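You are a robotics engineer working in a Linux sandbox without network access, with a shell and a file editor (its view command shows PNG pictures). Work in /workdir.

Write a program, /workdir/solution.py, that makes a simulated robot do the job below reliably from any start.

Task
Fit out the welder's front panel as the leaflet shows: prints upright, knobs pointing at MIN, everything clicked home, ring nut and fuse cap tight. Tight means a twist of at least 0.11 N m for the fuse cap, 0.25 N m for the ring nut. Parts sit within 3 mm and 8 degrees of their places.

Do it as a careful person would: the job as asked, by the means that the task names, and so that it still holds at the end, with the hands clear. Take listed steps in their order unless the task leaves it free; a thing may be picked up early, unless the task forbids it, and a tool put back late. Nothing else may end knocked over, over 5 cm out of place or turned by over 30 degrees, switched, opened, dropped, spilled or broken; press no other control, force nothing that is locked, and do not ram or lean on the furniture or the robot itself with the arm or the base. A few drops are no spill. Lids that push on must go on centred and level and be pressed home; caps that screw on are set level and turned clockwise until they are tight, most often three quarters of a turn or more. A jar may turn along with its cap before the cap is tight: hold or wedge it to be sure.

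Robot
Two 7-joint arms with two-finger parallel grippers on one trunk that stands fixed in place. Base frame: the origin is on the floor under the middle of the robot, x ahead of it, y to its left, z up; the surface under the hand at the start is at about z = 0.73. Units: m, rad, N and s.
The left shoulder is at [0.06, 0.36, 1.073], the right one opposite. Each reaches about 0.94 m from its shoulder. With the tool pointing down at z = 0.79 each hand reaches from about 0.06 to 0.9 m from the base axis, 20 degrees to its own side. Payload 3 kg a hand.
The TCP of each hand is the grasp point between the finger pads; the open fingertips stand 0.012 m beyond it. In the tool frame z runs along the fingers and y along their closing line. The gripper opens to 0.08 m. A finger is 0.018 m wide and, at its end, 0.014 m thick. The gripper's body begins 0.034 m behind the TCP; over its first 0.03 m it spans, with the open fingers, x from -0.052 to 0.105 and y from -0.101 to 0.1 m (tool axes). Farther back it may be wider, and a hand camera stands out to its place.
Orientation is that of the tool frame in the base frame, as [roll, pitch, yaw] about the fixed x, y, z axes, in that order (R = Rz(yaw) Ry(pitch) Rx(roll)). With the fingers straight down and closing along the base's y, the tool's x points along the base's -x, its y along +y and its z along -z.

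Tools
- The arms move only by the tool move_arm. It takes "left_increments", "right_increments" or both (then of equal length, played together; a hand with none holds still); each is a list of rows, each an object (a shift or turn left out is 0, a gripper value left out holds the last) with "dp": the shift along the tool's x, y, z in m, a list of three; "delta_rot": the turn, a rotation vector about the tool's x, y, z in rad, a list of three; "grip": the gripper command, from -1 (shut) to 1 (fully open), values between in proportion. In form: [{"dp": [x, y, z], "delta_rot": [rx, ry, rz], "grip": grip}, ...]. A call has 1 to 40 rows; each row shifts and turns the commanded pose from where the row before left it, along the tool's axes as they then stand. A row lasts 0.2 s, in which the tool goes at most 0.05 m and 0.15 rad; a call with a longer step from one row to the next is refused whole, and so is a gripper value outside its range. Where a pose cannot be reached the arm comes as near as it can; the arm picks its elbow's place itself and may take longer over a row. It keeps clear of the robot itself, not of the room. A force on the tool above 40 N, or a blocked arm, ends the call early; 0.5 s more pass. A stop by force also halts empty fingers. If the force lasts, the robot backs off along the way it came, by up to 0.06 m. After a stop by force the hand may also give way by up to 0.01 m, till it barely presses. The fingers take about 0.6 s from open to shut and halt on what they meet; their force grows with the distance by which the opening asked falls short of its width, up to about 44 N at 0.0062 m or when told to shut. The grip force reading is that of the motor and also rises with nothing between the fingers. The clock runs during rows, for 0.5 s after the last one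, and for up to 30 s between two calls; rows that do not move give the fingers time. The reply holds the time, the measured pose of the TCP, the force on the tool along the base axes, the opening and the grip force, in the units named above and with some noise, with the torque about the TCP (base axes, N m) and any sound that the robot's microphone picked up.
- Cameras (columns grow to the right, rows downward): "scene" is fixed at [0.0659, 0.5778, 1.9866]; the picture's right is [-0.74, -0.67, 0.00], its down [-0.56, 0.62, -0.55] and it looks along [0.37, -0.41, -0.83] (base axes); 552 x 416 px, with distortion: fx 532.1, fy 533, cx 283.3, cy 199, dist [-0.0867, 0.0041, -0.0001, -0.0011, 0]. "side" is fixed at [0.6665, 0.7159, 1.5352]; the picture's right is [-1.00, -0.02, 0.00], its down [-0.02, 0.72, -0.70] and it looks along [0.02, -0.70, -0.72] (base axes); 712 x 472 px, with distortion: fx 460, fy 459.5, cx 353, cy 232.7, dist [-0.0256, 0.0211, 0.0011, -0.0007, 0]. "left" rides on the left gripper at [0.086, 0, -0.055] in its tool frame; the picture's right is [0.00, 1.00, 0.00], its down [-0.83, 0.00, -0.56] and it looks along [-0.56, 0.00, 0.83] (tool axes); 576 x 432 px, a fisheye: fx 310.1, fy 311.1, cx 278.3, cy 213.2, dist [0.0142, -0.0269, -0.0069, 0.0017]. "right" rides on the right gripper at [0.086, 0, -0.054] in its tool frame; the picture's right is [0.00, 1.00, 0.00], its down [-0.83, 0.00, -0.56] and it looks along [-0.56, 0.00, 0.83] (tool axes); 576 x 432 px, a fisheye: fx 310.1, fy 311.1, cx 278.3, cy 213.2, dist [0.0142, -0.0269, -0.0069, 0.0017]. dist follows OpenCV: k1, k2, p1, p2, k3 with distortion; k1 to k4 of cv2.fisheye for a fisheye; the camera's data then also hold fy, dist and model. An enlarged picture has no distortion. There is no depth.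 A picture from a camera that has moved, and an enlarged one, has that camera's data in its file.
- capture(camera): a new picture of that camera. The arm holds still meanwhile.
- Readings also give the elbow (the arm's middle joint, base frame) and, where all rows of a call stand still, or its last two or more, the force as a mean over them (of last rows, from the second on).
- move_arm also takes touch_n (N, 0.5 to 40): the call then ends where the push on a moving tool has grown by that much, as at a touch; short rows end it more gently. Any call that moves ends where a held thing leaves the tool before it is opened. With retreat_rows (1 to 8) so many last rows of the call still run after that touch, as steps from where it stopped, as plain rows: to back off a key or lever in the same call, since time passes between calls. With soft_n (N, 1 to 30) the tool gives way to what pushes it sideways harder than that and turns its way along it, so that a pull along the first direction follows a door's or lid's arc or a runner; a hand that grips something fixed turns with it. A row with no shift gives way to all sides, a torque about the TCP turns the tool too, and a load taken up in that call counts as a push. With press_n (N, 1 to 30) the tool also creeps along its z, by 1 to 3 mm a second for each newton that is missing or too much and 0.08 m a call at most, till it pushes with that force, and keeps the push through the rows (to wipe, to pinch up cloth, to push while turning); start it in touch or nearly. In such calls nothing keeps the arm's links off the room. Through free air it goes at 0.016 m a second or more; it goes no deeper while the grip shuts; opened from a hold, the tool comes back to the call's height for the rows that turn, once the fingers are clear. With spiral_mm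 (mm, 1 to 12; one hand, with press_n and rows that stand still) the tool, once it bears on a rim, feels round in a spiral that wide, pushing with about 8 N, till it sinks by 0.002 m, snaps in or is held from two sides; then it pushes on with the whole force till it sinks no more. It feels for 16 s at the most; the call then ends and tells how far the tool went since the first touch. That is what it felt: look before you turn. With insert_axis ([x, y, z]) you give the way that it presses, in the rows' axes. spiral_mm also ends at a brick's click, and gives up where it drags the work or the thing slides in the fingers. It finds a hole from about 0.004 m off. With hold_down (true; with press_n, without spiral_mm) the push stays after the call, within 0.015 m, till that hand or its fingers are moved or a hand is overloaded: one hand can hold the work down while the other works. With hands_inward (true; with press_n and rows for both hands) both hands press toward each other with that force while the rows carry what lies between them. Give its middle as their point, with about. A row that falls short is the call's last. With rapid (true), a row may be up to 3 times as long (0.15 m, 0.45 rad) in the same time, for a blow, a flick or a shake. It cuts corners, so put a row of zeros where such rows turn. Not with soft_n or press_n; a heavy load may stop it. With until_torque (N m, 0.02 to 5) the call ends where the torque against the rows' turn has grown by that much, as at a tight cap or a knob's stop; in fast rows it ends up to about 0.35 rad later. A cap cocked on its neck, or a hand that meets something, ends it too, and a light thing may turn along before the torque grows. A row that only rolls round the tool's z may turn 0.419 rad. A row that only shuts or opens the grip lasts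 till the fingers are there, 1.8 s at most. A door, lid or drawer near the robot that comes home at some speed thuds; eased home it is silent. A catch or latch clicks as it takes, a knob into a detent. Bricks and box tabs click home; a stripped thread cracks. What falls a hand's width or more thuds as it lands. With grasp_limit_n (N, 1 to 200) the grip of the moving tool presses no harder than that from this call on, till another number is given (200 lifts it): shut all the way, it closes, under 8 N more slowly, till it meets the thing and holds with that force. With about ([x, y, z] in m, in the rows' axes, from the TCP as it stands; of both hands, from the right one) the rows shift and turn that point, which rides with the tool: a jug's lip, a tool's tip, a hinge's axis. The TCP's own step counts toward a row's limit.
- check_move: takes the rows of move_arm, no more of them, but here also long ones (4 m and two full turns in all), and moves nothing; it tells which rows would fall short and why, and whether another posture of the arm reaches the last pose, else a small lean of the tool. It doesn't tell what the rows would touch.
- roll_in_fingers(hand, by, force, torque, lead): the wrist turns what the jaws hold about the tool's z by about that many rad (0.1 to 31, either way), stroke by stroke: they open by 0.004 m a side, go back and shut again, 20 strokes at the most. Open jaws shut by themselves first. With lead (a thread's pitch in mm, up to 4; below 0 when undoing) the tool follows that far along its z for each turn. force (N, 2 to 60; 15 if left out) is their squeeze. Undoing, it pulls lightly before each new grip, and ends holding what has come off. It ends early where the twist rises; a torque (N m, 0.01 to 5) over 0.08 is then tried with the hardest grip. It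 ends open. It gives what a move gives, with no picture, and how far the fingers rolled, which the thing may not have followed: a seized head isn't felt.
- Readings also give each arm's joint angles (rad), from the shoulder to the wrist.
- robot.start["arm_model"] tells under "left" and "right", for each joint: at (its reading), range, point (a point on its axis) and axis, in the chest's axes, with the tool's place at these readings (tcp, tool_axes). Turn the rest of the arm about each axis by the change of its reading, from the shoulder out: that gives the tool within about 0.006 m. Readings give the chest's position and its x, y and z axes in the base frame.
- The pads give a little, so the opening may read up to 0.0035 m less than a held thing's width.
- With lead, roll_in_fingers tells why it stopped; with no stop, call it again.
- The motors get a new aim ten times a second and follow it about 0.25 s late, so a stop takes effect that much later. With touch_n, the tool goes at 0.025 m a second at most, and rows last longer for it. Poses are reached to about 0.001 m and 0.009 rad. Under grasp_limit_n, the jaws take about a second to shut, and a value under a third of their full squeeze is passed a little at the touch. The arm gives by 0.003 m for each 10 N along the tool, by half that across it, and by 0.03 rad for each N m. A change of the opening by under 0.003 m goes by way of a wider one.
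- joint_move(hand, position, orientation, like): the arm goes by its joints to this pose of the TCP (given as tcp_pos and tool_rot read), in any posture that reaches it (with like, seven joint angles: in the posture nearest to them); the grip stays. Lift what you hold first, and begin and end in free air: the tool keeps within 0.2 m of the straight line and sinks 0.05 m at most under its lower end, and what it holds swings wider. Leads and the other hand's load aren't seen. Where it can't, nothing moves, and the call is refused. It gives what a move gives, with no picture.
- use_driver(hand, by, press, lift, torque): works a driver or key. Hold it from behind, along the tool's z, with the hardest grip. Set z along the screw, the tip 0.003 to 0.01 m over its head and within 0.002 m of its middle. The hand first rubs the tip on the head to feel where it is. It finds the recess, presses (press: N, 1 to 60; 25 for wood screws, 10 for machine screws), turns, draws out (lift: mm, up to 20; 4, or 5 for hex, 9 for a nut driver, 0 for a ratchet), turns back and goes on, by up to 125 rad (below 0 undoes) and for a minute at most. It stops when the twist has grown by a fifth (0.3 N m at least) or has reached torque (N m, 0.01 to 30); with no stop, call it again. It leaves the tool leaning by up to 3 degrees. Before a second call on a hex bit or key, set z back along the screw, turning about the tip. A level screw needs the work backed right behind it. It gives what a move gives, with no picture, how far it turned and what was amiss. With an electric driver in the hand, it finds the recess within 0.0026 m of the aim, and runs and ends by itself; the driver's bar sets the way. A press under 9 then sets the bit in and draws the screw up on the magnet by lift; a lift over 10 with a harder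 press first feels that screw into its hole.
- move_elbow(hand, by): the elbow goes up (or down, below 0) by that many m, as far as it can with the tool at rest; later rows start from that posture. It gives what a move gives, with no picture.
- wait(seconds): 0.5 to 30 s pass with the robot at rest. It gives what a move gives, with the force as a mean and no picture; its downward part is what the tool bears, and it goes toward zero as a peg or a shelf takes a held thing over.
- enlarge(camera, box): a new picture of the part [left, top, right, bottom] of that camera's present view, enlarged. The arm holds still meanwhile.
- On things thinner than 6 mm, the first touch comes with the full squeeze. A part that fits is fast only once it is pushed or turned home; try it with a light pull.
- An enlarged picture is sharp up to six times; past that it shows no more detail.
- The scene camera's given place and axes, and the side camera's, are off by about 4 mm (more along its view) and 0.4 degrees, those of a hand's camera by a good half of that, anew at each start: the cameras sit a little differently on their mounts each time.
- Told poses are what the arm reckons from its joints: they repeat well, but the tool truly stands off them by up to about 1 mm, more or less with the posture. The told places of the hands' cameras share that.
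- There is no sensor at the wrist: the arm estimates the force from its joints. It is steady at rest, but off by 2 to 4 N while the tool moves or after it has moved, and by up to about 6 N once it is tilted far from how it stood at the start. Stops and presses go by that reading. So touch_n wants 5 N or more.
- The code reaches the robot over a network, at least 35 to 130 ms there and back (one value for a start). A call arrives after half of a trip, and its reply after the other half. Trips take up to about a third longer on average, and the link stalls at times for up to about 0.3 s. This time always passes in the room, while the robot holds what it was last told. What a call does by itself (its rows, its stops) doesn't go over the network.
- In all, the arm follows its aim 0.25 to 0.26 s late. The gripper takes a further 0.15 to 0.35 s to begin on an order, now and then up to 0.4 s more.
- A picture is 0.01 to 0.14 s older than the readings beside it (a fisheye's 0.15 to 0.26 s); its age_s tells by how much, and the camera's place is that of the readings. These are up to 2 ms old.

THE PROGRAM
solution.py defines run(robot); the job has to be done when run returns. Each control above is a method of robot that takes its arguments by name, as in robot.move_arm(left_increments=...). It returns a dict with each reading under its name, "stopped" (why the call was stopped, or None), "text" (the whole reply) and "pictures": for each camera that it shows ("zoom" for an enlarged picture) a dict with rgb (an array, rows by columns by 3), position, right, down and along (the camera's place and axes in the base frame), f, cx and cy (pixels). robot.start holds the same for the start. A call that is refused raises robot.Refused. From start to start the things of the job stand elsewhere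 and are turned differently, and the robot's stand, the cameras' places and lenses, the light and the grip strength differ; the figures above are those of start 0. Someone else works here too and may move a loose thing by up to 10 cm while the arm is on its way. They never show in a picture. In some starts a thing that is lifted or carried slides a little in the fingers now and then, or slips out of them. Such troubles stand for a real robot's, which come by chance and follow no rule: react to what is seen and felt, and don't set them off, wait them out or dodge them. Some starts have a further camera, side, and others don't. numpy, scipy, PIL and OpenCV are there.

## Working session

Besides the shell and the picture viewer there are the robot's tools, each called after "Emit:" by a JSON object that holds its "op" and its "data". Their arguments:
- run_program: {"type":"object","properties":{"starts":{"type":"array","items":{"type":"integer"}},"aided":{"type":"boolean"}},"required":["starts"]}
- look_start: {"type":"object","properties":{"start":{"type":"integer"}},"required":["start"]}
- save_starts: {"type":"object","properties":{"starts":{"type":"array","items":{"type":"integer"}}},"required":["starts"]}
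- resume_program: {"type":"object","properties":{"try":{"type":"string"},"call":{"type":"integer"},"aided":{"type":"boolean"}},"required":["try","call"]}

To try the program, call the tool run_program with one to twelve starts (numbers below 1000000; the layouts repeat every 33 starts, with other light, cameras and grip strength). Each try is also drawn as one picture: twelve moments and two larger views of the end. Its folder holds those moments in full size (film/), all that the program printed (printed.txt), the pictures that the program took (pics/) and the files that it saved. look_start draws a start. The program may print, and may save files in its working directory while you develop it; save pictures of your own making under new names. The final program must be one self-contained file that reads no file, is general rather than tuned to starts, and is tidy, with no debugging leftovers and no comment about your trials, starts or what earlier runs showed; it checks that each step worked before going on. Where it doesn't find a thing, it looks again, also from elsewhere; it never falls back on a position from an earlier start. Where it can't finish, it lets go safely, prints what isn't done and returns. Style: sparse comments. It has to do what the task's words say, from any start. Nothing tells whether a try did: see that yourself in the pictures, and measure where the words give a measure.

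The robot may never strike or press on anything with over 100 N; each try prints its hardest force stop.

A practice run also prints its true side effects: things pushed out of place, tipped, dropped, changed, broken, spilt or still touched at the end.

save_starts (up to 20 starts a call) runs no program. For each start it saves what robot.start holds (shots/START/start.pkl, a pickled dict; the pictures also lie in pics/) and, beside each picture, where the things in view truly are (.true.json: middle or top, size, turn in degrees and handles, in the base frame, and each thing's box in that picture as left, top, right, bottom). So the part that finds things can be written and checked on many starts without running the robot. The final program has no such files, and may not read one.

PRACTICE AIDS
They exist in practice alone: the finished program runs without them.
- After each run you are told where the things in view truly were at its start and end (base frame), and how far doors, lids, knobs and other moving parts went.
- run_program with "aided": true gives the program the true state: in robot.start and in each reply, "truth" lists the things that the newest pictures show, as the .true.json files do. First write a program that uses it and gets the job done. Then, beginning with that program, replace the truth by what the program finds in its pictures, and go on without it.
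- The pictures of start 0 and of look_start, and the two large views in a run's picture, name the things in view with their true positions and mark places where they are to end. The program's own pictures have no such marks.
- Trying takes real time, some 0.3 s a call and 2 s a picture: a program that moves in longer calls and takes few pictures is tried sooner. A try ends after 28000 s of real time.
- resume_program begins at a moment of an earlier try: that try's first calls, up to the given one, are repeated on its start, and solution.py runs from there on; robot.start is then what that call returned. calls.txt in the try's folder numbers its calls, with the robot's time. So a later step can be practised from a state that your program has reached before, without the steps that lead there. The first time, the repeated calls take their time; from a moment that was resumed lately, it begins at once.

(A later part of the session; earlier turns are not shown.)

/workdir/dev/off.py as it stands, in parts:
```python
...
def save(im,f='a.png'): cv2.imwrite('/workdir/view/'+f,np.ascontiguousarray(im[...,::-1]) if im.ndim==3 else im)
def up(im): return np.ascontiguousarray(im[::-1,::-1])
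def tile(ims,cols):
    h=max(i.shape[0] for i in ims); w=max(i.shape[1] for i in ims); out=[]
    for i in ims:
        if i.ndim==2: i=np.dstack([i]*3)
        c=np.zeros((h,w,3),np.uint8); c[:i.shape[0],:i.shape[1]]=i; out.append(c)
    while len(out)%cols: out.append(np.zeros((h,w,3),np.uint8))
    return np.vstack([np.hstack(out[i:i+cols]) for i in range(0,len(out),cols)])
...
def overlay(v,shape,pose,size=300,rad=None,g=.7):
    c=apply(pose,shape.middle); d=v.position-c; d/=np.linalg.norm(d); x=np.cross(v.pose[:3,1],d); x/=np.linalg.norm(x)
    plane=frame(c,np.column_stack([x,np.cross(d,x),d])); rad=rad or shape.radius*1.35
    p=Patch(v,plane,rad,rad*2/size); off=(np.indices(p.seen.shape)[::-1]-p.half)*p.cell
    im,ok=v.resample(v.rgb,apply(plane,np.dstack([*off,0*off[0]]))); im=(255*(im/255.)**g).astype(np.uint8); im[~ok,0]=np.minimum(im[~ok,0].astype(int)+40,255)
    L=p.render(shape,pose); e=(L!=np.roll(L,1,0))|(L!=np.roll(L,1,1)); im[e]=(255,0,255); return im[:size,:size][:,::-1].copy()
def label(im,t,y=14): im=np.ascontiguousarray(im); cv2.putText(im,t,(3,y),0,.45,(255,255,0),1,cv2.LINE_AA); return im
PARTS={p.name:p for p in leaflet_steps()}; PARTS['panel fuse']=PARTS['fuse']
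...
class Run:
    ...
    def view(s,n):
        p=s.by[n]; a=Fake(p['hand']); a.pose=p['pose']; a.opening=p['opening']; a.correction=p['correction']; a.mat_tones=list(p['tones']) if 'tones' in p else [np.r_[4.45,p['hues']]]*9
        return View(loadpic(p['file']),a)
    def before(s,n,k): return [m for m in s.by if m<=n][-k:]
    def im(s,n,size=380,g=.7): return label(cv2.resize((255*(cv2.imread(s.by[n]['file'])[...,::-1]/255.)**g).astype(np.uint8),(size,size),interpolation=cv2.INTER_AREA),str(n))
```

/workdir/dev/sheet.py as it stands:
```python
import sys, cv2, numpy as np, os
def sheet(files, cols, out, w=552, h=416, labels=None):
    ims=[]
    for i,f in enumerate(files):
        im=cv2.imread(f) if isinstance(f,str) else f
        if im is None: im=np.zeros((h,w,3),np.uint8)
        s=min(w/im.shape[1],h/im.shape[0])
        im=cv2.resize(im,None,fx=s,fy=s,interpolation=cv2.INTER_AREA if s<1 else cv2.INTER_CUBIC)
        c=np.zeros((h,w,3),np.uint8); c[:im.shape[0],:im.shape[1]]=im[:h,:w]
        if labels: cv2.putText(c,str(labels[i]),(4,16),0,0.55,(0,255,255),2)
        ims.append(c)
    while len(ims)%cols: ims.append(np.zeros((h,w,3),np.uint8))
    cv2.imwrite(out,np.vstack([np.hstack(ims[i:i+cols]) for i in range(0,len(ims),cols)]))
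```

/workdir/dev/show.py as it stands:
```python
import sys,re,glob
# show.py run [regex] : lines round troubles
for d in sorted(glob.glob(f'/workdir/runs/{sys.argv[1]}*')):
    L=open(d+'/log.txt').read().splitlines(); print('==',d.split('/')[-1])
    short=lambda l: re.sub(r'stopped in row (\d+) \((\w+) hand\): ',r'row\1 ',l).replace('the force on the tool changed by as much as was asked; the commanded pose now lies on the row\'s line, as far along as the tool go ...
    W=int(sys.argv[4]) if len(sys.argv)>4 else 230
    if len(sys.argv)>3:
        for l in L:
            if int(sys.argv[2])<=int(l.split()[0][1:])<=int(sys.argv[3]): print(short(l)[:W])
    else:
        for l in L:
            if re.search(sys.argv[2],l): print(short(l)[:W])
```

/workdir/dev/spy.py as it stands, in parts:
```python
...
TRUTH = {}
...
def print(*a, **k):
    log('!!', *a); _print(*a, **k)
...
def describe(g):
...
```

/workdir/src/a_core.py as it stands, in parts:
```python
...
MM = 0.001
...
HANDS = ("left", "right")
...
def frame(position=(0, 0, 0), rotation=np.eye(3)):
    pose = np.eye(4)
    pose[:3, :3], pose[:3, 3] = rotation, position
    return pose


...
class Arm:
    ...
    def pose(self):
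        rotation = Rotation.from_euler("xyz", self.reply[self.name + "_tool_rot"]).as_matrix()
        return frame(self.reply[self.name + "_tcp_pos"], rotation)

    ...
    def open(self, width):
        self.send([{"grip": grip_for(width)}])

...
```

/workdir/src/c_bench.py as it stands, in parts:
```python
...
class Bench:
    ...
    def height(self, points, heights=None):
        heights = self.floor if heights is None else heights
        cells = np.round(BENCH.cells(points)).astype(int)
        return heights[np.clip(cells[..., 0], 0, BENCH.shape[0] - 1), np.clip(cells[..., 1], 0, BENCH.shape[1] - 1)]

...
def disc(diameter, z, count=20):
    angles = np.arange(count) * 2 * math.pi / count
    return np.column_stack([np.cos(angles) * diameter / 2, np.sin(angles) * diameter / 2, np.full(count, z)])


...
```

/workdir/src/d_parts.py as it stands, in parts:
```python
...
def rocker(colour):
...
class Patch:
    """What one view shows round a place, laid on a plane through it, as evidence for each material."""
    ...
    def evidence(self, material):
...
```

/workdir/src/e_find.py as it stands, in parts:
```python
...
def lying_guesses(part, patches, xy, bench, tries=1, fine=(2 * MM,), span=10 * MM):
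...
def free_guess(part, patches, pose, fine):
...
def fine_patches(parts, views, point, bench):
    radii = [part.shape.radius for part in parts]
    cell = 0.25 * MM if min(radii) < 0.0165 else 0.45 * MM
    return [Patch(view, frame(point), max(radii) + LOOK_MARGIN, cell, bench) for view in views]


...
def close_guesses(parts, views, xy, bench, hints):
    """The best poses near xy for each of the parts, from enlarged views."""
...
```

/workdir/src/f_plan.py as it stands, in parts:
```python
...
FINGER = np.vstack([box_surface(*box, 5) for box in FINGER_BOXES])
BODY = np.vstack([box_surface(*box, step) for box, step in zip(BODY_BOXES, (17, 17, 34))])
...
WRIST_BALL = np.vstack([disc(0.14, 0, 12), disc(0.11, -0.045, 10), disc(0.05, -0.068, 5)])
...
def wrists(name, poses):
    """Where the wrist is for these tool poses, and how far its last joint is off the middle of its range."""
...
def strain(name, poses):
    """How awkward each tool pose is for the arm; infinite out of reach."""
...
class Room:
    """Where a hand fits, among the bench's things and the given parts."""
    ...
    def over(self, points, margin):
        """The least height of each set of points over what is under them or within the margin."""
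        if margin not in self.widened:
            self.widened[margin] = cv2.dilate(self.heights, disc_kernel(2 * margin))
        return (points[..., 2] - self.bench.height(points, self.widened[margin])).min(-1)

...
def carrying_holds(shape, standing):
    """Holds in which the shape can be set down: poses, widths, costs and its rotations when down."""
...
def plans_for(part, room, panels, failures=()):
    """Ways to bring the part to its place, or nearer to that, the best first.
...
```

```bash
cd /workdir; python3 dev/show.py 015_start37 0 400 200 | head -60; python3 dev/show.py 015_start50 0 400 260 | head -40;  python3 dev/show.py 015_start39 0 400 200 | head -60
```

```text
== 015_start37
#61 panel [0.7097 -0.02 0.7708] -89.95 arms [-0.499 0.121 -0.2411] [[1.5 1.4 1.8 -3.4 0.2 0.8], [1.1 2.3 2.4 -2.8 0.1 3.8]]
#61 search vom:80/95/w1751 e-0.4,-0.6 y0.8 amm:71/96/w1073 e-1.2,0.4 y-0.1 gar:79/31/w269 e-1.3,-0.1,z1.7 T72/82 por:74/96/w1087 e-0.3,-1.2 y0.8 rel:55/80/w134 e1.1,-0.1 ovl:76/91/w259 e1.7,-0.2 inb:9
#61 ODD volt meter [0.868, 0.343, 0.742] 0
#65 inspect volt meter left 2 [volt meter:90/95/w6334 e-1.1,-0.2 y0.4, power rocker:71/77/w62 FAR@0.865,0.351 y111.2, voltage knob:65/73/w1 FAR@0.869,0.354 T0/101]
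#66 plan volt meter left stage 3.0 pitch 10 at [0.0 0.0 24.0] w 49 open 61 rel 61 goal [0.432 -0.01 0.73] tilt 0
#68 last look 91/96/w2638 e-1.1,-0.2 y0.4 bare 0.02 there 0.92 alone [0.4168 0.1557 0]
#74 grip 48.0 of 49.0 [-0.3, -0.8, 0.7]
#77 put down [0.2 0.3 -0.4] None
#83 inspect volt meter left 2 [volt meter:90/95/w6217 e-1.2,-0.2 y0.2, amp meter:33/-34/w1 FAR@0.432,-0.010 y-169.1]
#83 EASY volt meter 90/95/w6217 e-1.2,-0.2 y0.2
#83 ODD gas rocker [0.862, 0.113, 0.742] 82
#89 inspect gas rocker left 3 [gas rocker:74/24/w676 e-1.4,0.7 T80/82, gas rocker:74/24/w676 e-1.5,0.7 T80/82, gas rocker:74/24/w672 e-1.5,0.7 T81/82]
#89 !! there is no way to take the gas rocker
#89 ODD power rocker [0.848, 0.247, 0.745] 0
#93 inspect power rocker left 2 [power rocker:94/94/w4736 e-1.0,-0.5 y0.4, voltage knob:62/84/w6 FAR@0.850,0.247 T0/101]
#94 plan power rocker left stage 3.0 pitch 10 at [0.0 0.0 24.0] w 25 open 37 rel 37 goal [0.502 -0.092 0.73] tilt 0
#96 last look 97/96/w1969 e-1.0,-0.5 y0.4 bare 0.02 there 0.98 alone [0.3936 -0.1976 0]
#102 grip 24.0 of 24.6 [-0.5, -1.4, -1.5]
#105 put down [0.2 -0.8 0.8] None
#113 inspect power rocker right 2 [power rocker:93/91/w4538 e-0.2,-0.0 y-0.7]
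#113 EASY power rocker 93/91/w4538 e-0.2,-0.0 y-0.7
#113 ODD voltage knob [0.621, 0.163, 0.744] 101
#120 inspect voltage knob left 3 [fuse cap:86/85/w943 FAR@0.622,0.163 T118/0, fuse cap:81/80/w801 FAR@0.622,0.163 T163/0, voltage knob:96/33/w613 e-0.6,-0.4 T101/101]
#121 plan voltage knob left stage 17.3 pitch 100 at [4.0 6.9 -4.0] w 29 open 40 rel 40 goal [0.427 0.104 0.7445] tilt 99
#123 last look 81/17/w76 e-0.6,-0.4 T101/101 bare 0.02 there 0.81 alone [0 0 0]
#128 grip 27.8 of 28.6 [-0.6, -0.2, 1.2]
#131   . move_arm None row5 touch [[0.429, 0.104, 0.755]]
#132 put down [-0.3 0.1 2.1] None
#140 inspect voltage knob left 3 [voltage knob:97/90/w2301 e-0.7,0.4 T99/99, voltage knob:97/90/w2297 e-0.7,0.4 T99/99, speed knob:86/-25/w287 FAR@0.415,0.103 T100/0]
#141 plan voltage knob left stage 7.9 pitch 50 at [4.0 6.9 20.0] w 24 open 40 rel 35 goal [0.4153 0.1056 0.7349] tilt 20
#143 last look 93/33/w159 e-0.7,0.4 T99/99 bare 0.02 there 0.93 alone [0.0139 -0.2609 0]
#147 grip 22.3 of 23.6 [-1.8, 1.7, 2.2]
#150   . move_arm None row6 touch [[0.415, 0.106, 0.758]]
#151 put down [-0.1 0.1 1.8] None
#158 inspect voltage knob left 2 [voltage knob:93/95/w3040 e-0.8,-0.3 y0.9, speed knob:39/-32/w1 FAR@0.416,0.104 y167.4]
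#158 EASY voltage knob 93/95/w3040 e-0.8,-0.3 y0.9
== 015_start50
#62 panel [0.6606 -0.0194 0.771] -89.74 arms [0.5828 0.031 -0.2939] [[-0.4 -0.2 4.6 1.0 -2.7 1.4], [0.3 -1.8 2.1 -2.8 -0.9 0.7]]
#62 search vom:82/98/w1508 e1.3,-0.1 y-0.2 amm:67/93/w1110 e0.6,-0.4 y0.1 gar:83/95/w1203 e1.3,-0.4 y1.6 por:75/97/w1079 e2.2,-0.5 y1.5 rel:54/80/w155 e1.8,-0.2 ovl:27/49/w19 e1.0,-1.5 T73/80 inb:89/88/w1067 e0.5,-0.2 toc:79/89/w1157 e1.2,0.4 y-21.7 rin:86/85/
#62 ODD power rocker [0.855, 0.287, 0.745] 0
#66 inspect power rocker left 2 [power rocker:93/94/w3806 e0.9,0.1 y1.2, voltage knob:68/91/w29 FAR@0.857,0.285 y100.5]
#67 plan power rocker left stage 3.7 pitch 25 at [0.0 4.0 24.0] w 25 open 37 rel 37 goal [0.42 -0.024 0.73] tilt 0
#69 last look 87/90/w1640 e0.9,0.1 y1.2 bare 0.04 there 0.91 alone [1.6 -0.4 0.0]
#75 grip 24.2 of 24.6 [-0.8, -0.1, -1]
#78 put down [-0.2716 0.4716 0] None
#86 inspect power rocker right 2 [power rocker:93/92/w4607 e0.3,1.1 y-0.3, gas rocker:30/-33/w0 FAR@0.419,-0.022 y-121.4]
#86 EASY power rocker 93/92/w4607 e0.3,1.1 y-0.3
#86 ODD overheat lens [0.794, -0.164, 0.738] 80
#92 inspect overheat lens right 3 []
#100 search vom:82/98/w1508 e1.3,-0.1 y-0.2 amm:67/93/w1110 e0.6,-0.4 y0.1 gar:83/95/w1203 e1.3,-0.4 y1.6 por:93/92/w4607 e0.3,1.1 y-0.3 rel:50/78/w149 e1.3,-0.2 ovl:31/50/w27 e0.5,-2.8 T77/80 inb:89/88/w1067 e0.5,-0.2 toc:71/79/w963 e1.3,0.3 y19.5 rin:86/85/w
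#108 inspect overheat lens right 3 []
#147 search vom:83/97/w1528 e1.4,-0.1 y-0.7 amm:68/94/w962 e-0.2,0.2 y0.3 gar:84/96/w1220 e1.5,-0.3 y-0.7 por:74/94/w1021 e0.8,-0.0 y-0.3 rel:55/80/w157 e1.4,-0.1 ovl:30/60/w28 e-0.6,-0.7 T79/80 inb:90/89/w1107 e0.7,-0.2 toc:79/89/w1130 e1.2,-0.2 y-17.2 rin:86
#153 inspect overheat lens right 3 []
#153 !! the overheat lens is not to be found
== 015_start39
#61 panel [0.6596 -0.0698 0.771] -90 arms [-0.35 -0.8392 -0.3337] [[-0.3 1.2 -1.6 -1.1 0.4 -2.3], [-2.7 -1.2 3.3 -3.0 1.2 -2.2]]
#61 search vom:63/81/w735 e-1.6,-0.5,z-4.1 T0/12 amm:78/97/w1675 e-0.2,-1.0 y0.0 gar:83/98/w1080 e-0.1,-1.6 y-0.5 por:66/98/w803 e0.7,-0.8 y0.2 rel:38/77/w56 e-0.1,-0.8 ovl:56/88/w199 e2.0,1.7 inb:97/
#61 ODD volt meter [0.523, -0.089, 0.746] 12
#67 inspect volt meter right 2 [volt meter:77/78/w2548 e0.7,0.5,z1.2 T13/12, power rocker:46/52/w1 FAR@0.520,-0.096 T12/0, voltage knob:31/26/w0 FAR@0.532,-0.080 T18/154]
#68 plan volt meter right stage 4.7 pitch 5 at [-0.0 -4.0 24.0] w 49 open 56 rel 61 goal [0.406 0.008 0.73] tilt 0
#70 last look 88/96/w1394 e0.7,0.5,z1.2 T13/12 bare 0.02 there 0.88 alone [0.0863 -0.1121 0]
#76 grip 48.3 of 49.0 [-0.1, -1, 0]
#79   . move_arm None row5 touch [[0.409, 0.011, 0.754]]
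#80 put down [0.9 -0.6641 0.5] None
#88 inspect volt meter left 2 [volt meter:93/97/w6056 e-1.0,-1.1 y-0.0]
#88 EASY volt meter 93/97/w6056 e-1.0,-1.1 y-0.0
#88 ODD amp meter [0.897, 0.256, 0.742] 0
#92 inspect amp meter left 2 [amp meter:89/96/w7342 e-0.3,-1.1 y-0.5, speed knob:71/63/w4 FAR@0.890,0.260 y139.1]
#93 plan amp meter left stage 8.7 pitch 30 at [-8.0 0.0 24.0] w 30 open 34 rel 42 goal [0.4413 -0.1053 0.7318] tilt 5
#95 last look 64/35/w550 e-0.3,-1.1 y-0.5 bare 0.02 there 0.66 alone [0.4063 -0.4375 0]
#99 grip 29.4 of 30.0 [0.1, -0.9, 2]
#102 put down [-0.1104 0.2104 0.2638] None
#109 inspect amp meter right 2 [amp meter:90/94/w6238 e1.4,1.3 y-0.1, volt meter:35/-33/w1 FAR@0.443,-0.106 y164.9]
#109 EASY amp meter 90/94/w6238 e1.4,1.3 y-0.1
#109 ODD power rocker [0.809, 0.234, 0.745] 0
#114 inspect power rocker left 2 [power rocker:92/92/w3944 e-0.7,-0.9 y0.2, voltage knob:69/87/w33 FAR@0.811,0.232 T0/154]
#115 plan power rocker left stage 2.9 pitch 0 at [0.0 0.0 24.0] w 32 open 44 rel 44 goal [0.37 -0.184 0.73] tilt 0
#117 last look 88/87/w1336 e-0.7,-0.9 y0.2 bare 0.03 there 0.92 alone [0.2114 0.6311 0]
#123 grip 31.2 of 31.6 [-0.4, 1, 0.5]
#125   . move_arm thud row8 the held thing left the tool [[0.646, 0.234, 0.866]]
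#126 !! the power rocker slipped out of the fingers
#134 search vom:93/97/w6056 e-1.0,-1.1 y-0.0 amm:90/94/w6238 e1.4,1.3 y-0.1 gar:80/89/w1164 e0.3,-1.2 y1.7 por:70/92/w1018 e-1.1,-0.6 y0.0 rel:38/77/w56 e-0.1,-0.8 ovl:56/88/w199 e2.0,1.7 inb:97/96/w1
#138 inspect power rocker left 2 [power rocker:91/90/w3799 e-1.2,-0.7 y0.2, voltage knob:67/85/w29 FAR@0.798,0.232 T0/154]
#139 plan power rocker left stage 2.9 pitch 0 at [0.0 0.0 24.0] w 32 open 44 rel 44 goal [0.37 -0.184 0.73] tilt 0
#141 last look 87/88/w1310 e-1.2,-0.7 y0.2 bare 0.04 there 0.91 alone [0.3493 0.4886 0]
#147 grip 31.4 of 31.6 [1, -0.3, 0.7]
#150 put down [1.2 0.6 0] None
#157 inspect power rocker right 2 [power rocker:90/89/w4291 e0.5,3.2 y-0.1, gas rocker:34/-32/w1 FAR@0.372,-0.180 y16.7]
#157 EASY power rocker 90/89/w4291 e0.5,3.2 y-0.1
#157 ODD voltage knob [0.579, 0.098, 0.743] 154
#165 inspect voltage knob left 3 [gas rocker:67/58/w885 FAR@0.581,0.094 T78/0, gas rocker:66/49/w855 FAR@0.580,0.094 T80/0, gas rocker:66/49/w855 FAR@0.580,0.094 T80/0]
#166 plan voltage knob left stage 21.5 pitch 140 at [-2.6 3.1 0.0] w 29 open 36 rel 41 goal [0.4562 0.2921 0.7482] tilt 114
#168 last look 98/33/w269 e0.5,-0.7,z1.1 T155/154 bare 0.00 there 0.98 alone [-0.3606 0.0844 0]
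#174 grip 29.0 of 28.6 [0.9, 1.2, 1.4]
#177   . move_arm None row5 touch [[0.456, 0.291, 0.753]]
#178 put down [-0.2424 0.7974 0.849] None
#186 inspect voltage knob left 3 [voltage knob:95/58/w1329 e-0.4,-1.2 T100/101, voltage knob:95/58/w1316 e-0.4,-1.2 T100/101, speed knob:93/-1/w576 FAR@0.456,0.288 T101/0]
#189 plan voltage knob left stage 11.5 pitch 60 at [-6.1 5.1 20.0] w 24 open 33 rel 41 goal [0.472 0.0583 0.7371] tilt 30
#191 last look 98/33/w194 e-0.4,-1.2 T100/101 bare 0.01 there 0.98 alone [-0.2065 0.0224 0]
#194 grip 23.0 of 23.6 [0, -0.1, 0.9]
#196   . move_arm thud row12 the held thing left the tool [[0.462, 0.166, 0.865]]
#197 !! the voltage knob slipped out of the fingers
#205 search vom:93/97/w6056 e-1.0,-1.1 y-0.0 amm:90/94/w6238 e1.4,1.3 y-0.1 gar:80/89/w1164 e0.3,-1.2 y1.7 por:90/89/w4291 e0.5,3.2 y-0.1 rel:38/77/w56 e-0.1,-0.8 ovl:56/88/w199 e2.0,1.7 inb:97/96/w13
#213 inspect voltage knob left 3 [voltage knob:95/33/w822 e-0.2,-1.3,z1.3 T179/180, voltage knob:95/33/w821 e-0.2,-1.3,z1.3 T178/180, fuse cap:94/93/w715 FAR@0.468,0.190 T175/0]
#214 plan voltage knob left stage 23.5 pitch 150 at [3.8 1.4 -4.0] w 29 open 36 rel 36 goal [0.4495 0.2918 0.7446] tilt 99
#216 last look 96/33/w438 e-0.2,-1.3,z1.3 T179/180 bare 0.01 there 0.97 alone [0.3484 0.5443 0]
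#220 grip 29.0 of 28.6 [1.1, 0.6, 0.6]
#223 put down [-0.1188 -0.2061 0.4389] None
#232 inspect voltage knob left 3 [fuse cap:94/93/w896 FAR@0.451,0.282 T89/0, fuse cap:90/89/w814 FAR@0.452,0.282 T115/0, voltage knob:96/33/w704 e-0.4,-0.7 T101/101]
#234 check right right hand would fall short: row 4, 7, 8, 9, 10 (row 4: the arm would meet the other arm; short by 0.009 m and 0.035 rad; another posture of the arm reaches the last pose)
#234 !! there is no way to take the voltage knob
```

```bash
cd /workdir; grep -h "left the tool" runs/01[2-5]*/log.txt | cut -c1-260
```

```text
#254   . move_arm None stopped in row 7 (left hand): the held thing left the tool; the commanded pose is now the measured one
#145   . move_arm thud stopped in row 9 (right hand): the held thing left the tool; the commanded pose is now the measured one
#102   . move_arm thud stopped in row 12 (right hand): the held thing left the tool; the commanded pose is now the measured one
#125   . move_arm thud stopped in row 8 (left hand): the held thing left the tool; the commanded pose is now the measured one [[0.646, 0.234, 0.866]]
#196   . move_arm thud stopped in row 12 (left hand): the held thing left the tool; the commanded pose is now the measured one [[0.462, 0.166, 0.865]]
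#126   . move_arm None stopped in row 1 (left hand): the held thing left the tool; the commanded pose is now the measured one [[0.822, 0.183, 0.798]]
```

```bash
cd /workdir; export OMP_NUM_THREADS=1; cat > /tmp/t1.py <<'E'
exec(open('/workdir/dev/off.py').read())
R=Run('015_start37'); ims=[R.im(n) for n in R.before(89,3)]
R2=Run('015_start50'); ims+=[R2.im(n) for n in R2.before(92,3)]
save(tile([up(i) for i in ims],3))
E
rm -f view/a.png; python3 /tmp/t1.py
```

```text
(no output)
```

View /workdir/view/a.png

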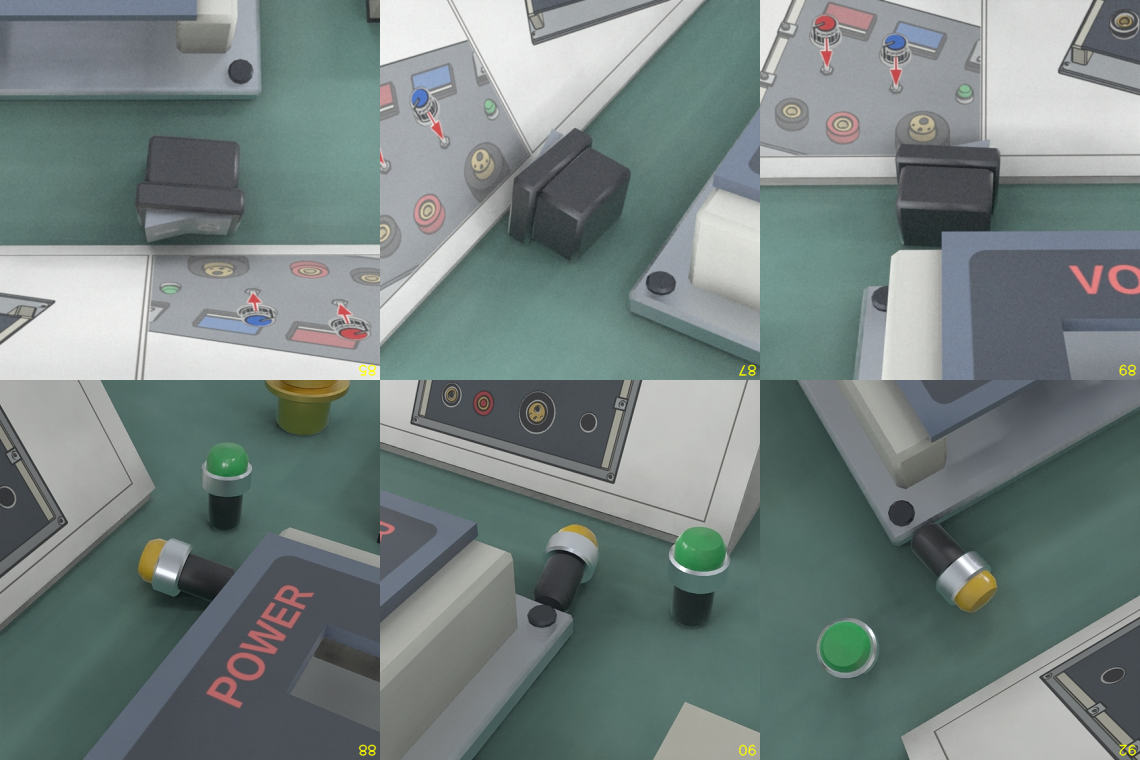

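```bash
cd /workdir; export OMP_NUM_THREADS=1; cat > /tmp/t2.py <<'E'
exec(open('/workdir/dev/off.py').read())
R=Run('015_start50'); ns=R.before(92,3); V=[R.view(n) for n in ns]
t=R.by[ns[-1]]['truth']['overheat lens']; TRUTH.update(R.by[ns[-1]]['truth']); print(t)
p=PARTS['overheat lens']; xy=np.array(t['centre'][:2]); B=R.B
print('floor', B.height(xy+disc(.012,0,7)[:,:2]), B.height(xy+disc(.04,0,12)[:,:2]))
plane = frame(np.r_[xy, np.median(B.height(xy + disc(0.012, 0, 7)[:, :2])) + 14 * MM])
coarse=[Patch(v,plane,p.shape.radius+.032,MM,B) for v in V]; fine=fine_patches([p],V,plane[:3,3],B)
ims=[]
for g in lying_guesses(p,coarse,xy,B,4):
    f=free_guess(p,fine,g.pose,(1.5*MM,.6*MM)); print(describe(g),'|',describe(f))
ims=[overlay(v,p.shape,f.pose) for v in V]
for m in p.shape.materials:
    ims+=[label(cv2.resize(np.uint8(np.clip(q.evidence(m)/(q.cell/MM)**2*127+127,0,255)),(300,300)),m) for q in fine]
save(tile(ims,6))
E
rm -f view/a.png; python3 /tmp/t2.py
```

```text
{'name': 'overheat lens', 'centre': [0.794, -0.164, 0.738], 'size': [0.017, 0.017, 0.03], 'yaw': -57.0, 'tilt': 80, 'foot_top_z': [0.725, 0.751]}
floor [0.73 0.73 0.73 0.73 0.73 0.73 0.73] [0.73  0.73  0.73  0.73  0.73  0.737 0.737 0.737 0.73  0.73  0.73  0.73 ]
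32/76/w44 e-0.3,-0.4 T78/80 | 40/78/w65 e-0.1,-0.3,z1.3 T79/80
32/76/w44 e-0.4,-0.3,z1.2 T79/80 | 40/78/w66 e-0.1,-0.3,z1.3 T79/80
31/64/w34 e-0.4,-0.6 T75/80 | 40/76/w64 e-0.1,-0.4,z1.3 T78/80
32/76/w44 e-0.4,-0.5,z1.1 T79/80 | 40/77/w65 e-0.1,-0.3,z1.3 T79/80
```

View /workdir/view/a.png

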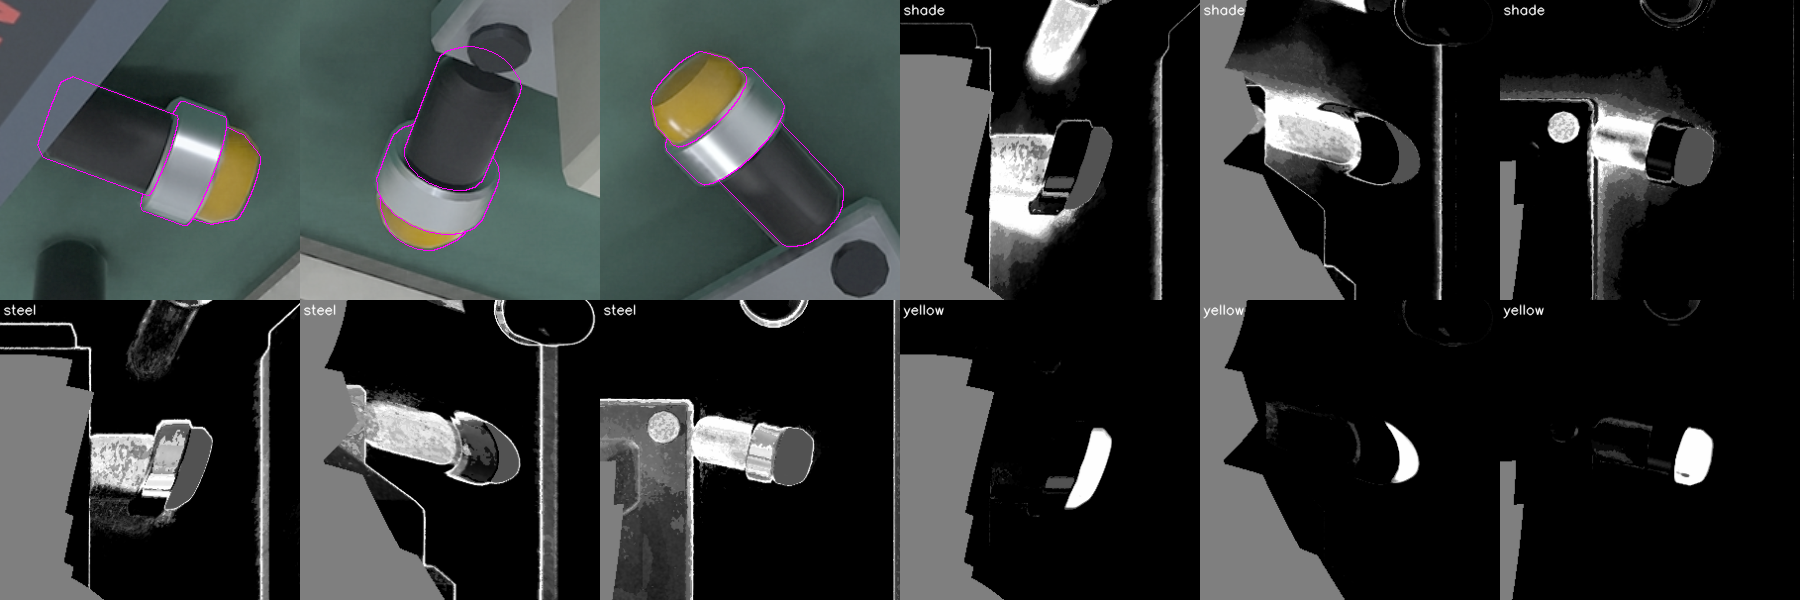

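```bash
cd /workdir; export OMP_NUM_THREADS=1; cat > /tmp/t3.py <<'E'
exec(open('/workdir/dev/off.py').read())
import time
R=Run('015_start37'); ns=R.before(89,3); V=[R.view(n) for n in ns]
t=R.by[ns[-1]]['truth']['gas rocker']; TRUTH.update(R.by[ns[-1]]['truth']); print(t)
p=PARTS['gas rocker']; xy=np.array(t['centre'][:2]); B=R.B
gs=close_guesses([p],V,xy,B,{p:[]}); g=max(gs,key=lambda g:g.worth); print(describe(g)); p.pose=g.pose; print(p.pose)
pickle.dump(p.pose,open('/tmp/rocker.pkl','wb'))
print('floor along x', [(round(x,3),round(float(B.height(np.array([x,xy[1]]))),3)) for x in np.arange(.80,.93,.006)])
room=Room(B,[])
for standing in (True,False):
    holds, widths, costs, rotations = carrying_holds(p.shape, standing)
    heights = p.pose[2, :3] @ holds[:, :3, :3]
    usable = (heights[:, 2] < -0.49) & (np.abs(heights[:, 1]) < 0.45)
    poses=p.pose@holds[usable]; print(standing,len(holds),usable.sum())
    for hand in HANDS:
        s=strain(hand,poses); ok=np.isfinite(s); print(hand,ok.sum())
        if not ok.any(): continue
        P=poses[ok]; op=widths[usable][ok]+.004
        axes, places = P[:, :3, :3].transpose(0, 2, 1), P[:, None, :3, 3]
        aside = axes[:, None, 1] * np.reshape(op, (-1, 1, 1)) / 2
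        fingers = np.concatenate([FINGER @ axes + aside, FINGER * (1, -1, 1) @ axes - aside], 1) + places
        c=np.array([room.over(fingers,0),room.over(BODY@axes+places,0),room.over(wrists(hand,P)[0][:,None]+WRIST_BALL,.01)]).T
        for i in np.argsort(-c.min(1))[:6]: print('  ',c[i]*1000,P[i,:3,2],P[i,:3,3],op[i])
t0=time.time(); pl=plans_for(p,room,R.panels); print(len(pl),time.time()-t0,[(q.hand,round(q.cost,1)) for q in pl[:5]])
E
python3 /tmp/t3.py
```

```text
{'name': 'gas rocker', 'centre': [0.862, 0.113, 0.742], 'size': [0.025, 0.032, 0.03], 'yaw': 175.0, 'tilt': 82, 'foot_top_z': [0.728, 0.757]}
75/26/w699 e-1.4,0.7 T81/82
[[-0.16  -0.088  0.983  0.846]
 [-0.001 -0.996 -0.09   0.115]
 [ 0.987 -0.016  0.159  0.74 ]
 [ 0.     0.     0.     1.   ]]
floor along x [(np.float64(0.8), 0.771), (np.float64(0.806), 0.771), (np.float64(0.812), 0.771), (np.float64(0.818), 0.737), (np.float64(0.824), 0.737), (np.float64(0.83), 0.73), (np.float64(0.836), 0.73), (np.float64(0.842), 0.73), (np.float64(0.848), 0.73), (np.float64(0.854), 0.73), (np.float64(0.86), 0.73), (np.float64(0.866), 0.73), (np.float64(0.872), 0.73), (np.float64(0.878), 0.74), (np.float64(0.884), 0.754), (np.float64(0.89), 0.772), (np.float64(0.896), 0.79), (np.float64(0.902), 0.808), (np.float64(0.908), 0.826), (np.float64(0.914), 0.844), (np.float64(0.92), 0.862), (np.float64(0.926), 0.88)]
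True 3178 476
left 0
right 0
False 5181 1010
left 405
   [ 3.615  1.689 93.398] [ 0.16   0.001 -0.987] [0.841 0.115 0.747] 0.032
   [ 4.013 -7.481 83.476] [ 0.245 -0.007 -0.969] [0.847 0.115 0.748] 0.032
   [ 5.578 -7.613 85.046] [ 0.245 -0.007 -0.969] [0.857 0.114 0.75 ] 0.03560000000000001
   [ 3.695 -7.799 83.161] [ 0.245 -0.007 -0.969] [0.845 0.115 0.748] 0.032
   [ 3.376 -8.118 82.847] [ 0.245 -0.007 -0.969] [0.843 0.115 0.748] 0.032
   [ 3.057 -8.436 82.534] [ 0.245 -0.007 -0.969] [0.841 0.115 0.747] 0.032
right 0
1 0.40873098373413086 [('left', np.float64(28.3))]
```

```bash
cd /workdir; python3 dev/show.py 014_start34 'plan|insert|roll|mounted|press' | cut -c1-250 | sed -n 1,70p; python3 dev/show.py 014_start53 'insert|roll' | cut -c1-200
```

```text
== 014_start34
#68 plan volt meter right final 0.9 pitch 10 at [0.0 0.0 31.6] w 49 open 61 rel 61 goal [0.7265 0.0683 0.7543] tilt 0
#84 insert [0.8254 -0.5441 -0.5833] snap  48.3 [-1.4, 1.6, 0.2]
#87 mounted 59/96/w765 e0.5,0.3,z1.3 y0.3 dz 1.1 yaw 0.1
#93 plan amp meter left final 1.7 pitch 0 at [0.0 0.0 30.2] w 49 open 61 rel 56 goal [0.7265 -0.0025 0.7539] tilt 0
#108 insert [0.6 1.3 2.2] snap  48.0 [-0.2, 2, 1.2]
#111 mounted 58/92/w652 e0.5,-0.5 y0.0 dz 0.5 yaw -0.2
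#118 plan gas rocker left final 2.1 pitch 20 at [0.0 0.0 32.6] w 25 open 37 rel 37 goal [0.7267 -0.0685 0.7539] tilt 0
#135 insert [3.0 1.7 0.7] snap  24.0 [2.9, 0.2, 1.9]
#138 mounted 68/89/w668 e0.7,-0.5 y0.7 dz 0.7 yaw -0.5
#143 plan power rocker left final 1.5 pitch 10 at [0.0 0.0 31.6] w 25 open 37 rel 37 goal [0.7269 -0.1205 0.7539] tilt 0
#161 insert [1.0 1.8 -0.5] snap  24.3 [1.1, 0.6, 3.6]
#164 mounted 80/95/w929 e0.9,-0.5 y-0.1 dz 1.1 yaw -0.3
#171 plan ready lens right final 0.2 pitch 0 at [0.0 0.0 30.2] w 16 open 28 rel 28 goal [0.6769 -0.0678 0.7543] tilt 0
#187 insert [0.584 0.2174 0.6972] snap  15.8 [-0.8, 1.4, 2.8]
#190 mounted 69/86/w192 e0.9,0.2,z1.5 dz 1.2 yaw 40.0
#195 plan overheat lens right final 0.2 pitch 0 at [0.0 0.0 30.2] w 16 open 28 rel 28 goal [0.6771 -0.1198 0.7543] tilt 0
#210 insert [0.3153 0.6171 -0.2028] snap  16.0 [-2.8, 0.9, 1.9]
#213 mounted 54/78/w110 e1.1,0.2,z1.3 dz 1.0 yaw 63.3
#220 plan insulating bush left final 0.4 pitch 0 at [0.0 0.0 28.0] w 38 open 50 rel 50 goal [0.6006 -0.0529 0.7659] tilt 0
#236 insert [-0.2413 -0.1984 -0.3997] None  38.2 [2.6, 0.5, 2.8]
#239 mounted 96/95/w1175 e1.6,-1.9 dz -0.6 yaw 108.1
#244 plan torch connector left final 0.3 pitch 0 at [0.0 0.0 36.0] w 26 open 38 rel 38 goal [0.6006 -0.0529 0.7699] tilt 0
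#274 plan torch connector left stage 8.5 pitch 60 at [-1.4 7.9 22.0] w 36 open 42 rel 42 goal [0.4484 -0.04 0.7309] tilt 5
#294 plan torch connector right final 0.3 pitch 0 at [0.0 0.0 36.0] w 26 open 38 rel 38 goal [0.6009 -0.0521 0.7703] tilt 0
#312 insert [-1.0 -1.7 -0.8] None  25.5 [-0.6, 2.4, -0.3]
#315 mounted 73/78/w765 e0.9,0.9 y2.2 dz 0.6 yaw 1.0
#322 plan ring nut right final 0.5 pitch 0 at [0.0 0.0 20.0] w 51 open 63 rel 64 goal [0.6009 -0.0521 0.7796] tilt 0
#338 insert [0.9 -2.0 -0.5] None  50.0 [-2, 1.6, 2.3]
#339 roll 12.01 None None [0.6006 -0.0526 0.796]
#340 roll 7.767 the twist at the wrist rose to the torque asked for None [0.6008 -0.0519 0.7933]
#343 mounted 6/6/w1 e0.9,-0.1 dz -0.5 yaw 78.5
#354 plan fuse right final 0.1 pitch 0 at [0.0 0.0 35.5] w 5 open 17 rel 17 goal [0.6051 -0.1241 0.7583] tilt 0
#371 insert [-0.4 -0.1 -2.8] None  5.5 [-0.6, 1.2, -1]
#374 mounted 79/70/w270 e1.1,-0.1,z-10.2 dz -10.5 yaw 140.7
#381 plan fuse cap right final 0.2 pitch 0 at [0.0 0.0 22.0] w 22 open 34 rel 34 goal [0.6051 -0.1241 0.7758] tilt 0
#398 insert [-0.5 0.7 -1.7] None  22.0 [-0.8, 1.1, 1.3]
#399 roll 12.01 None None [0.6045 -0.1239 0.7942]
#400 roll 6.318 the twist at the wrist rose to the torque asked for None [0.6047 -0.124 0.793]
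#403 mounted 32/20/w26 e1.1,-0.1 y1.0 dz 0.2 yaw 17.8
#408 plan plus terminal right final 0.3 pitch 0 at [0.0 0.0 31.0] w 31 open 43 rel 43 goal [0.5946 0.0279 0.7543] tilt 0
#426 insert [0.4 1.5 -1.7] snap  30.7 [-1, -0.4, -0.1]
#429 mounted 91/92/w1176 e0.6,-0.1 dz -0.5 yaw 64.1
#435 plan minus terminal left final 0.3 pitch 0 at [0.0 0.0 31.0] w 31 open 43 rel 43 goal [0.5942 0.0791 0.7539] tilt 0
#450 insert [1.087 -0.0782 -1.1] snap  31.2 [-0.8, 2.3, 3.1]
#453 mounted 45/93/w293 e0.2,-0.9 dz -0.5 yaw 89.8
#460 plan voltage knob right final 0.2 pitch 0 at [0.0 0.0 18.0] w 24 open 36 rel 36 goal [0.6645 0.0681 0.7733] tilt 0
#476 insert [0.2 -0.2 -2.0] snap  23.5 [-1.3, 0.5, 0.2]
#479 mounted 49/90/w256 e0.5,0.1,z2.2 y1.3 dz 1.8 yaw 2.1
#486 plan speed knob left final 0.2 pitch 0 at [0.0 0.0 18.0] w 23 open 35 rel 35 goal [0.6645 -0.0027 0.7729] tilt 0
#500 insert [2.8 0.2 0.3] snap  23.0 [0.4, 1.3, 4]
#503 mounted 25/54/w39 e0.5,-0.7 y-1.4 dz 0.7 yaw -5.6
== 014_start53
#85 insert [-0.2584 0.2194 -0.3213] snap  48.3 [2.4, 1.7, 0.1]
#136 insert [1.0 0.0 2.3] snap  47.9 [1.8, 1.2, 0.3]
#189 insert [0.165 -0.0811 0.6787] snap  24.1 [-0.1, -1, 0.9]
#233 insert [0.821 0.0187 0.9787] snap  24.1 [0.4, 0.9, 1.3]
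#256 insert [0.1648 0.1574 -0.3213] snap  16.1 [3.3, -0.4, 1.6]
#282 insert [0.4208 0.4572 0.5787] snap  15.7 [0.8, -0.4, 1.6]
#307 insert [-0.4912 0.5679 -0.5213] None  37.1 [2.2, 1, 1.1]
#332 insert [0.0088 0.6679 -0.8213] None None 25.5 [1.8, 2.5, 5.6]
#357 insert [0.6 1.5 0.2] None  50.0 [0.8, 0.5, 1.9]
#358 roll 12.01 None None [0.6501 -0.1513 0.7958]
#359 roll 6.877 the twist at the wrist rose to the torque asked for None [0.6516 -0.1505 0.794]
#389 insert [-1.4 -1.2 -2.3] None  5.6 [1.7, 1.4, 0]
#415 insert [0.1095 0.5566 -0.8213] None  22.4 [2.1, 0.7, 0.3]
#416 roll 12.01 None None [0.6545 -0.2238 0.7951]
#417 roll 6.615 the twist at the wrist rose to the torque asked for None [0.6546 -0.2233 0.7929]
#441 insert [0.5304 0.8848 -0.8213] snap  31.1 [1.5, 0.2, 0.4]
#464 insert [0.0 -1.0 -1.4] snap  31.5 [1.8, -0.2, -1.4]
#491 insert [1.6 1.1 -1.7] snap  23.1 [2.7, -0.3, 0.2]
#578 insert [0.2476 0.4909 1.079] snap  23.1 [2.6, -1.1, 0.4]
```

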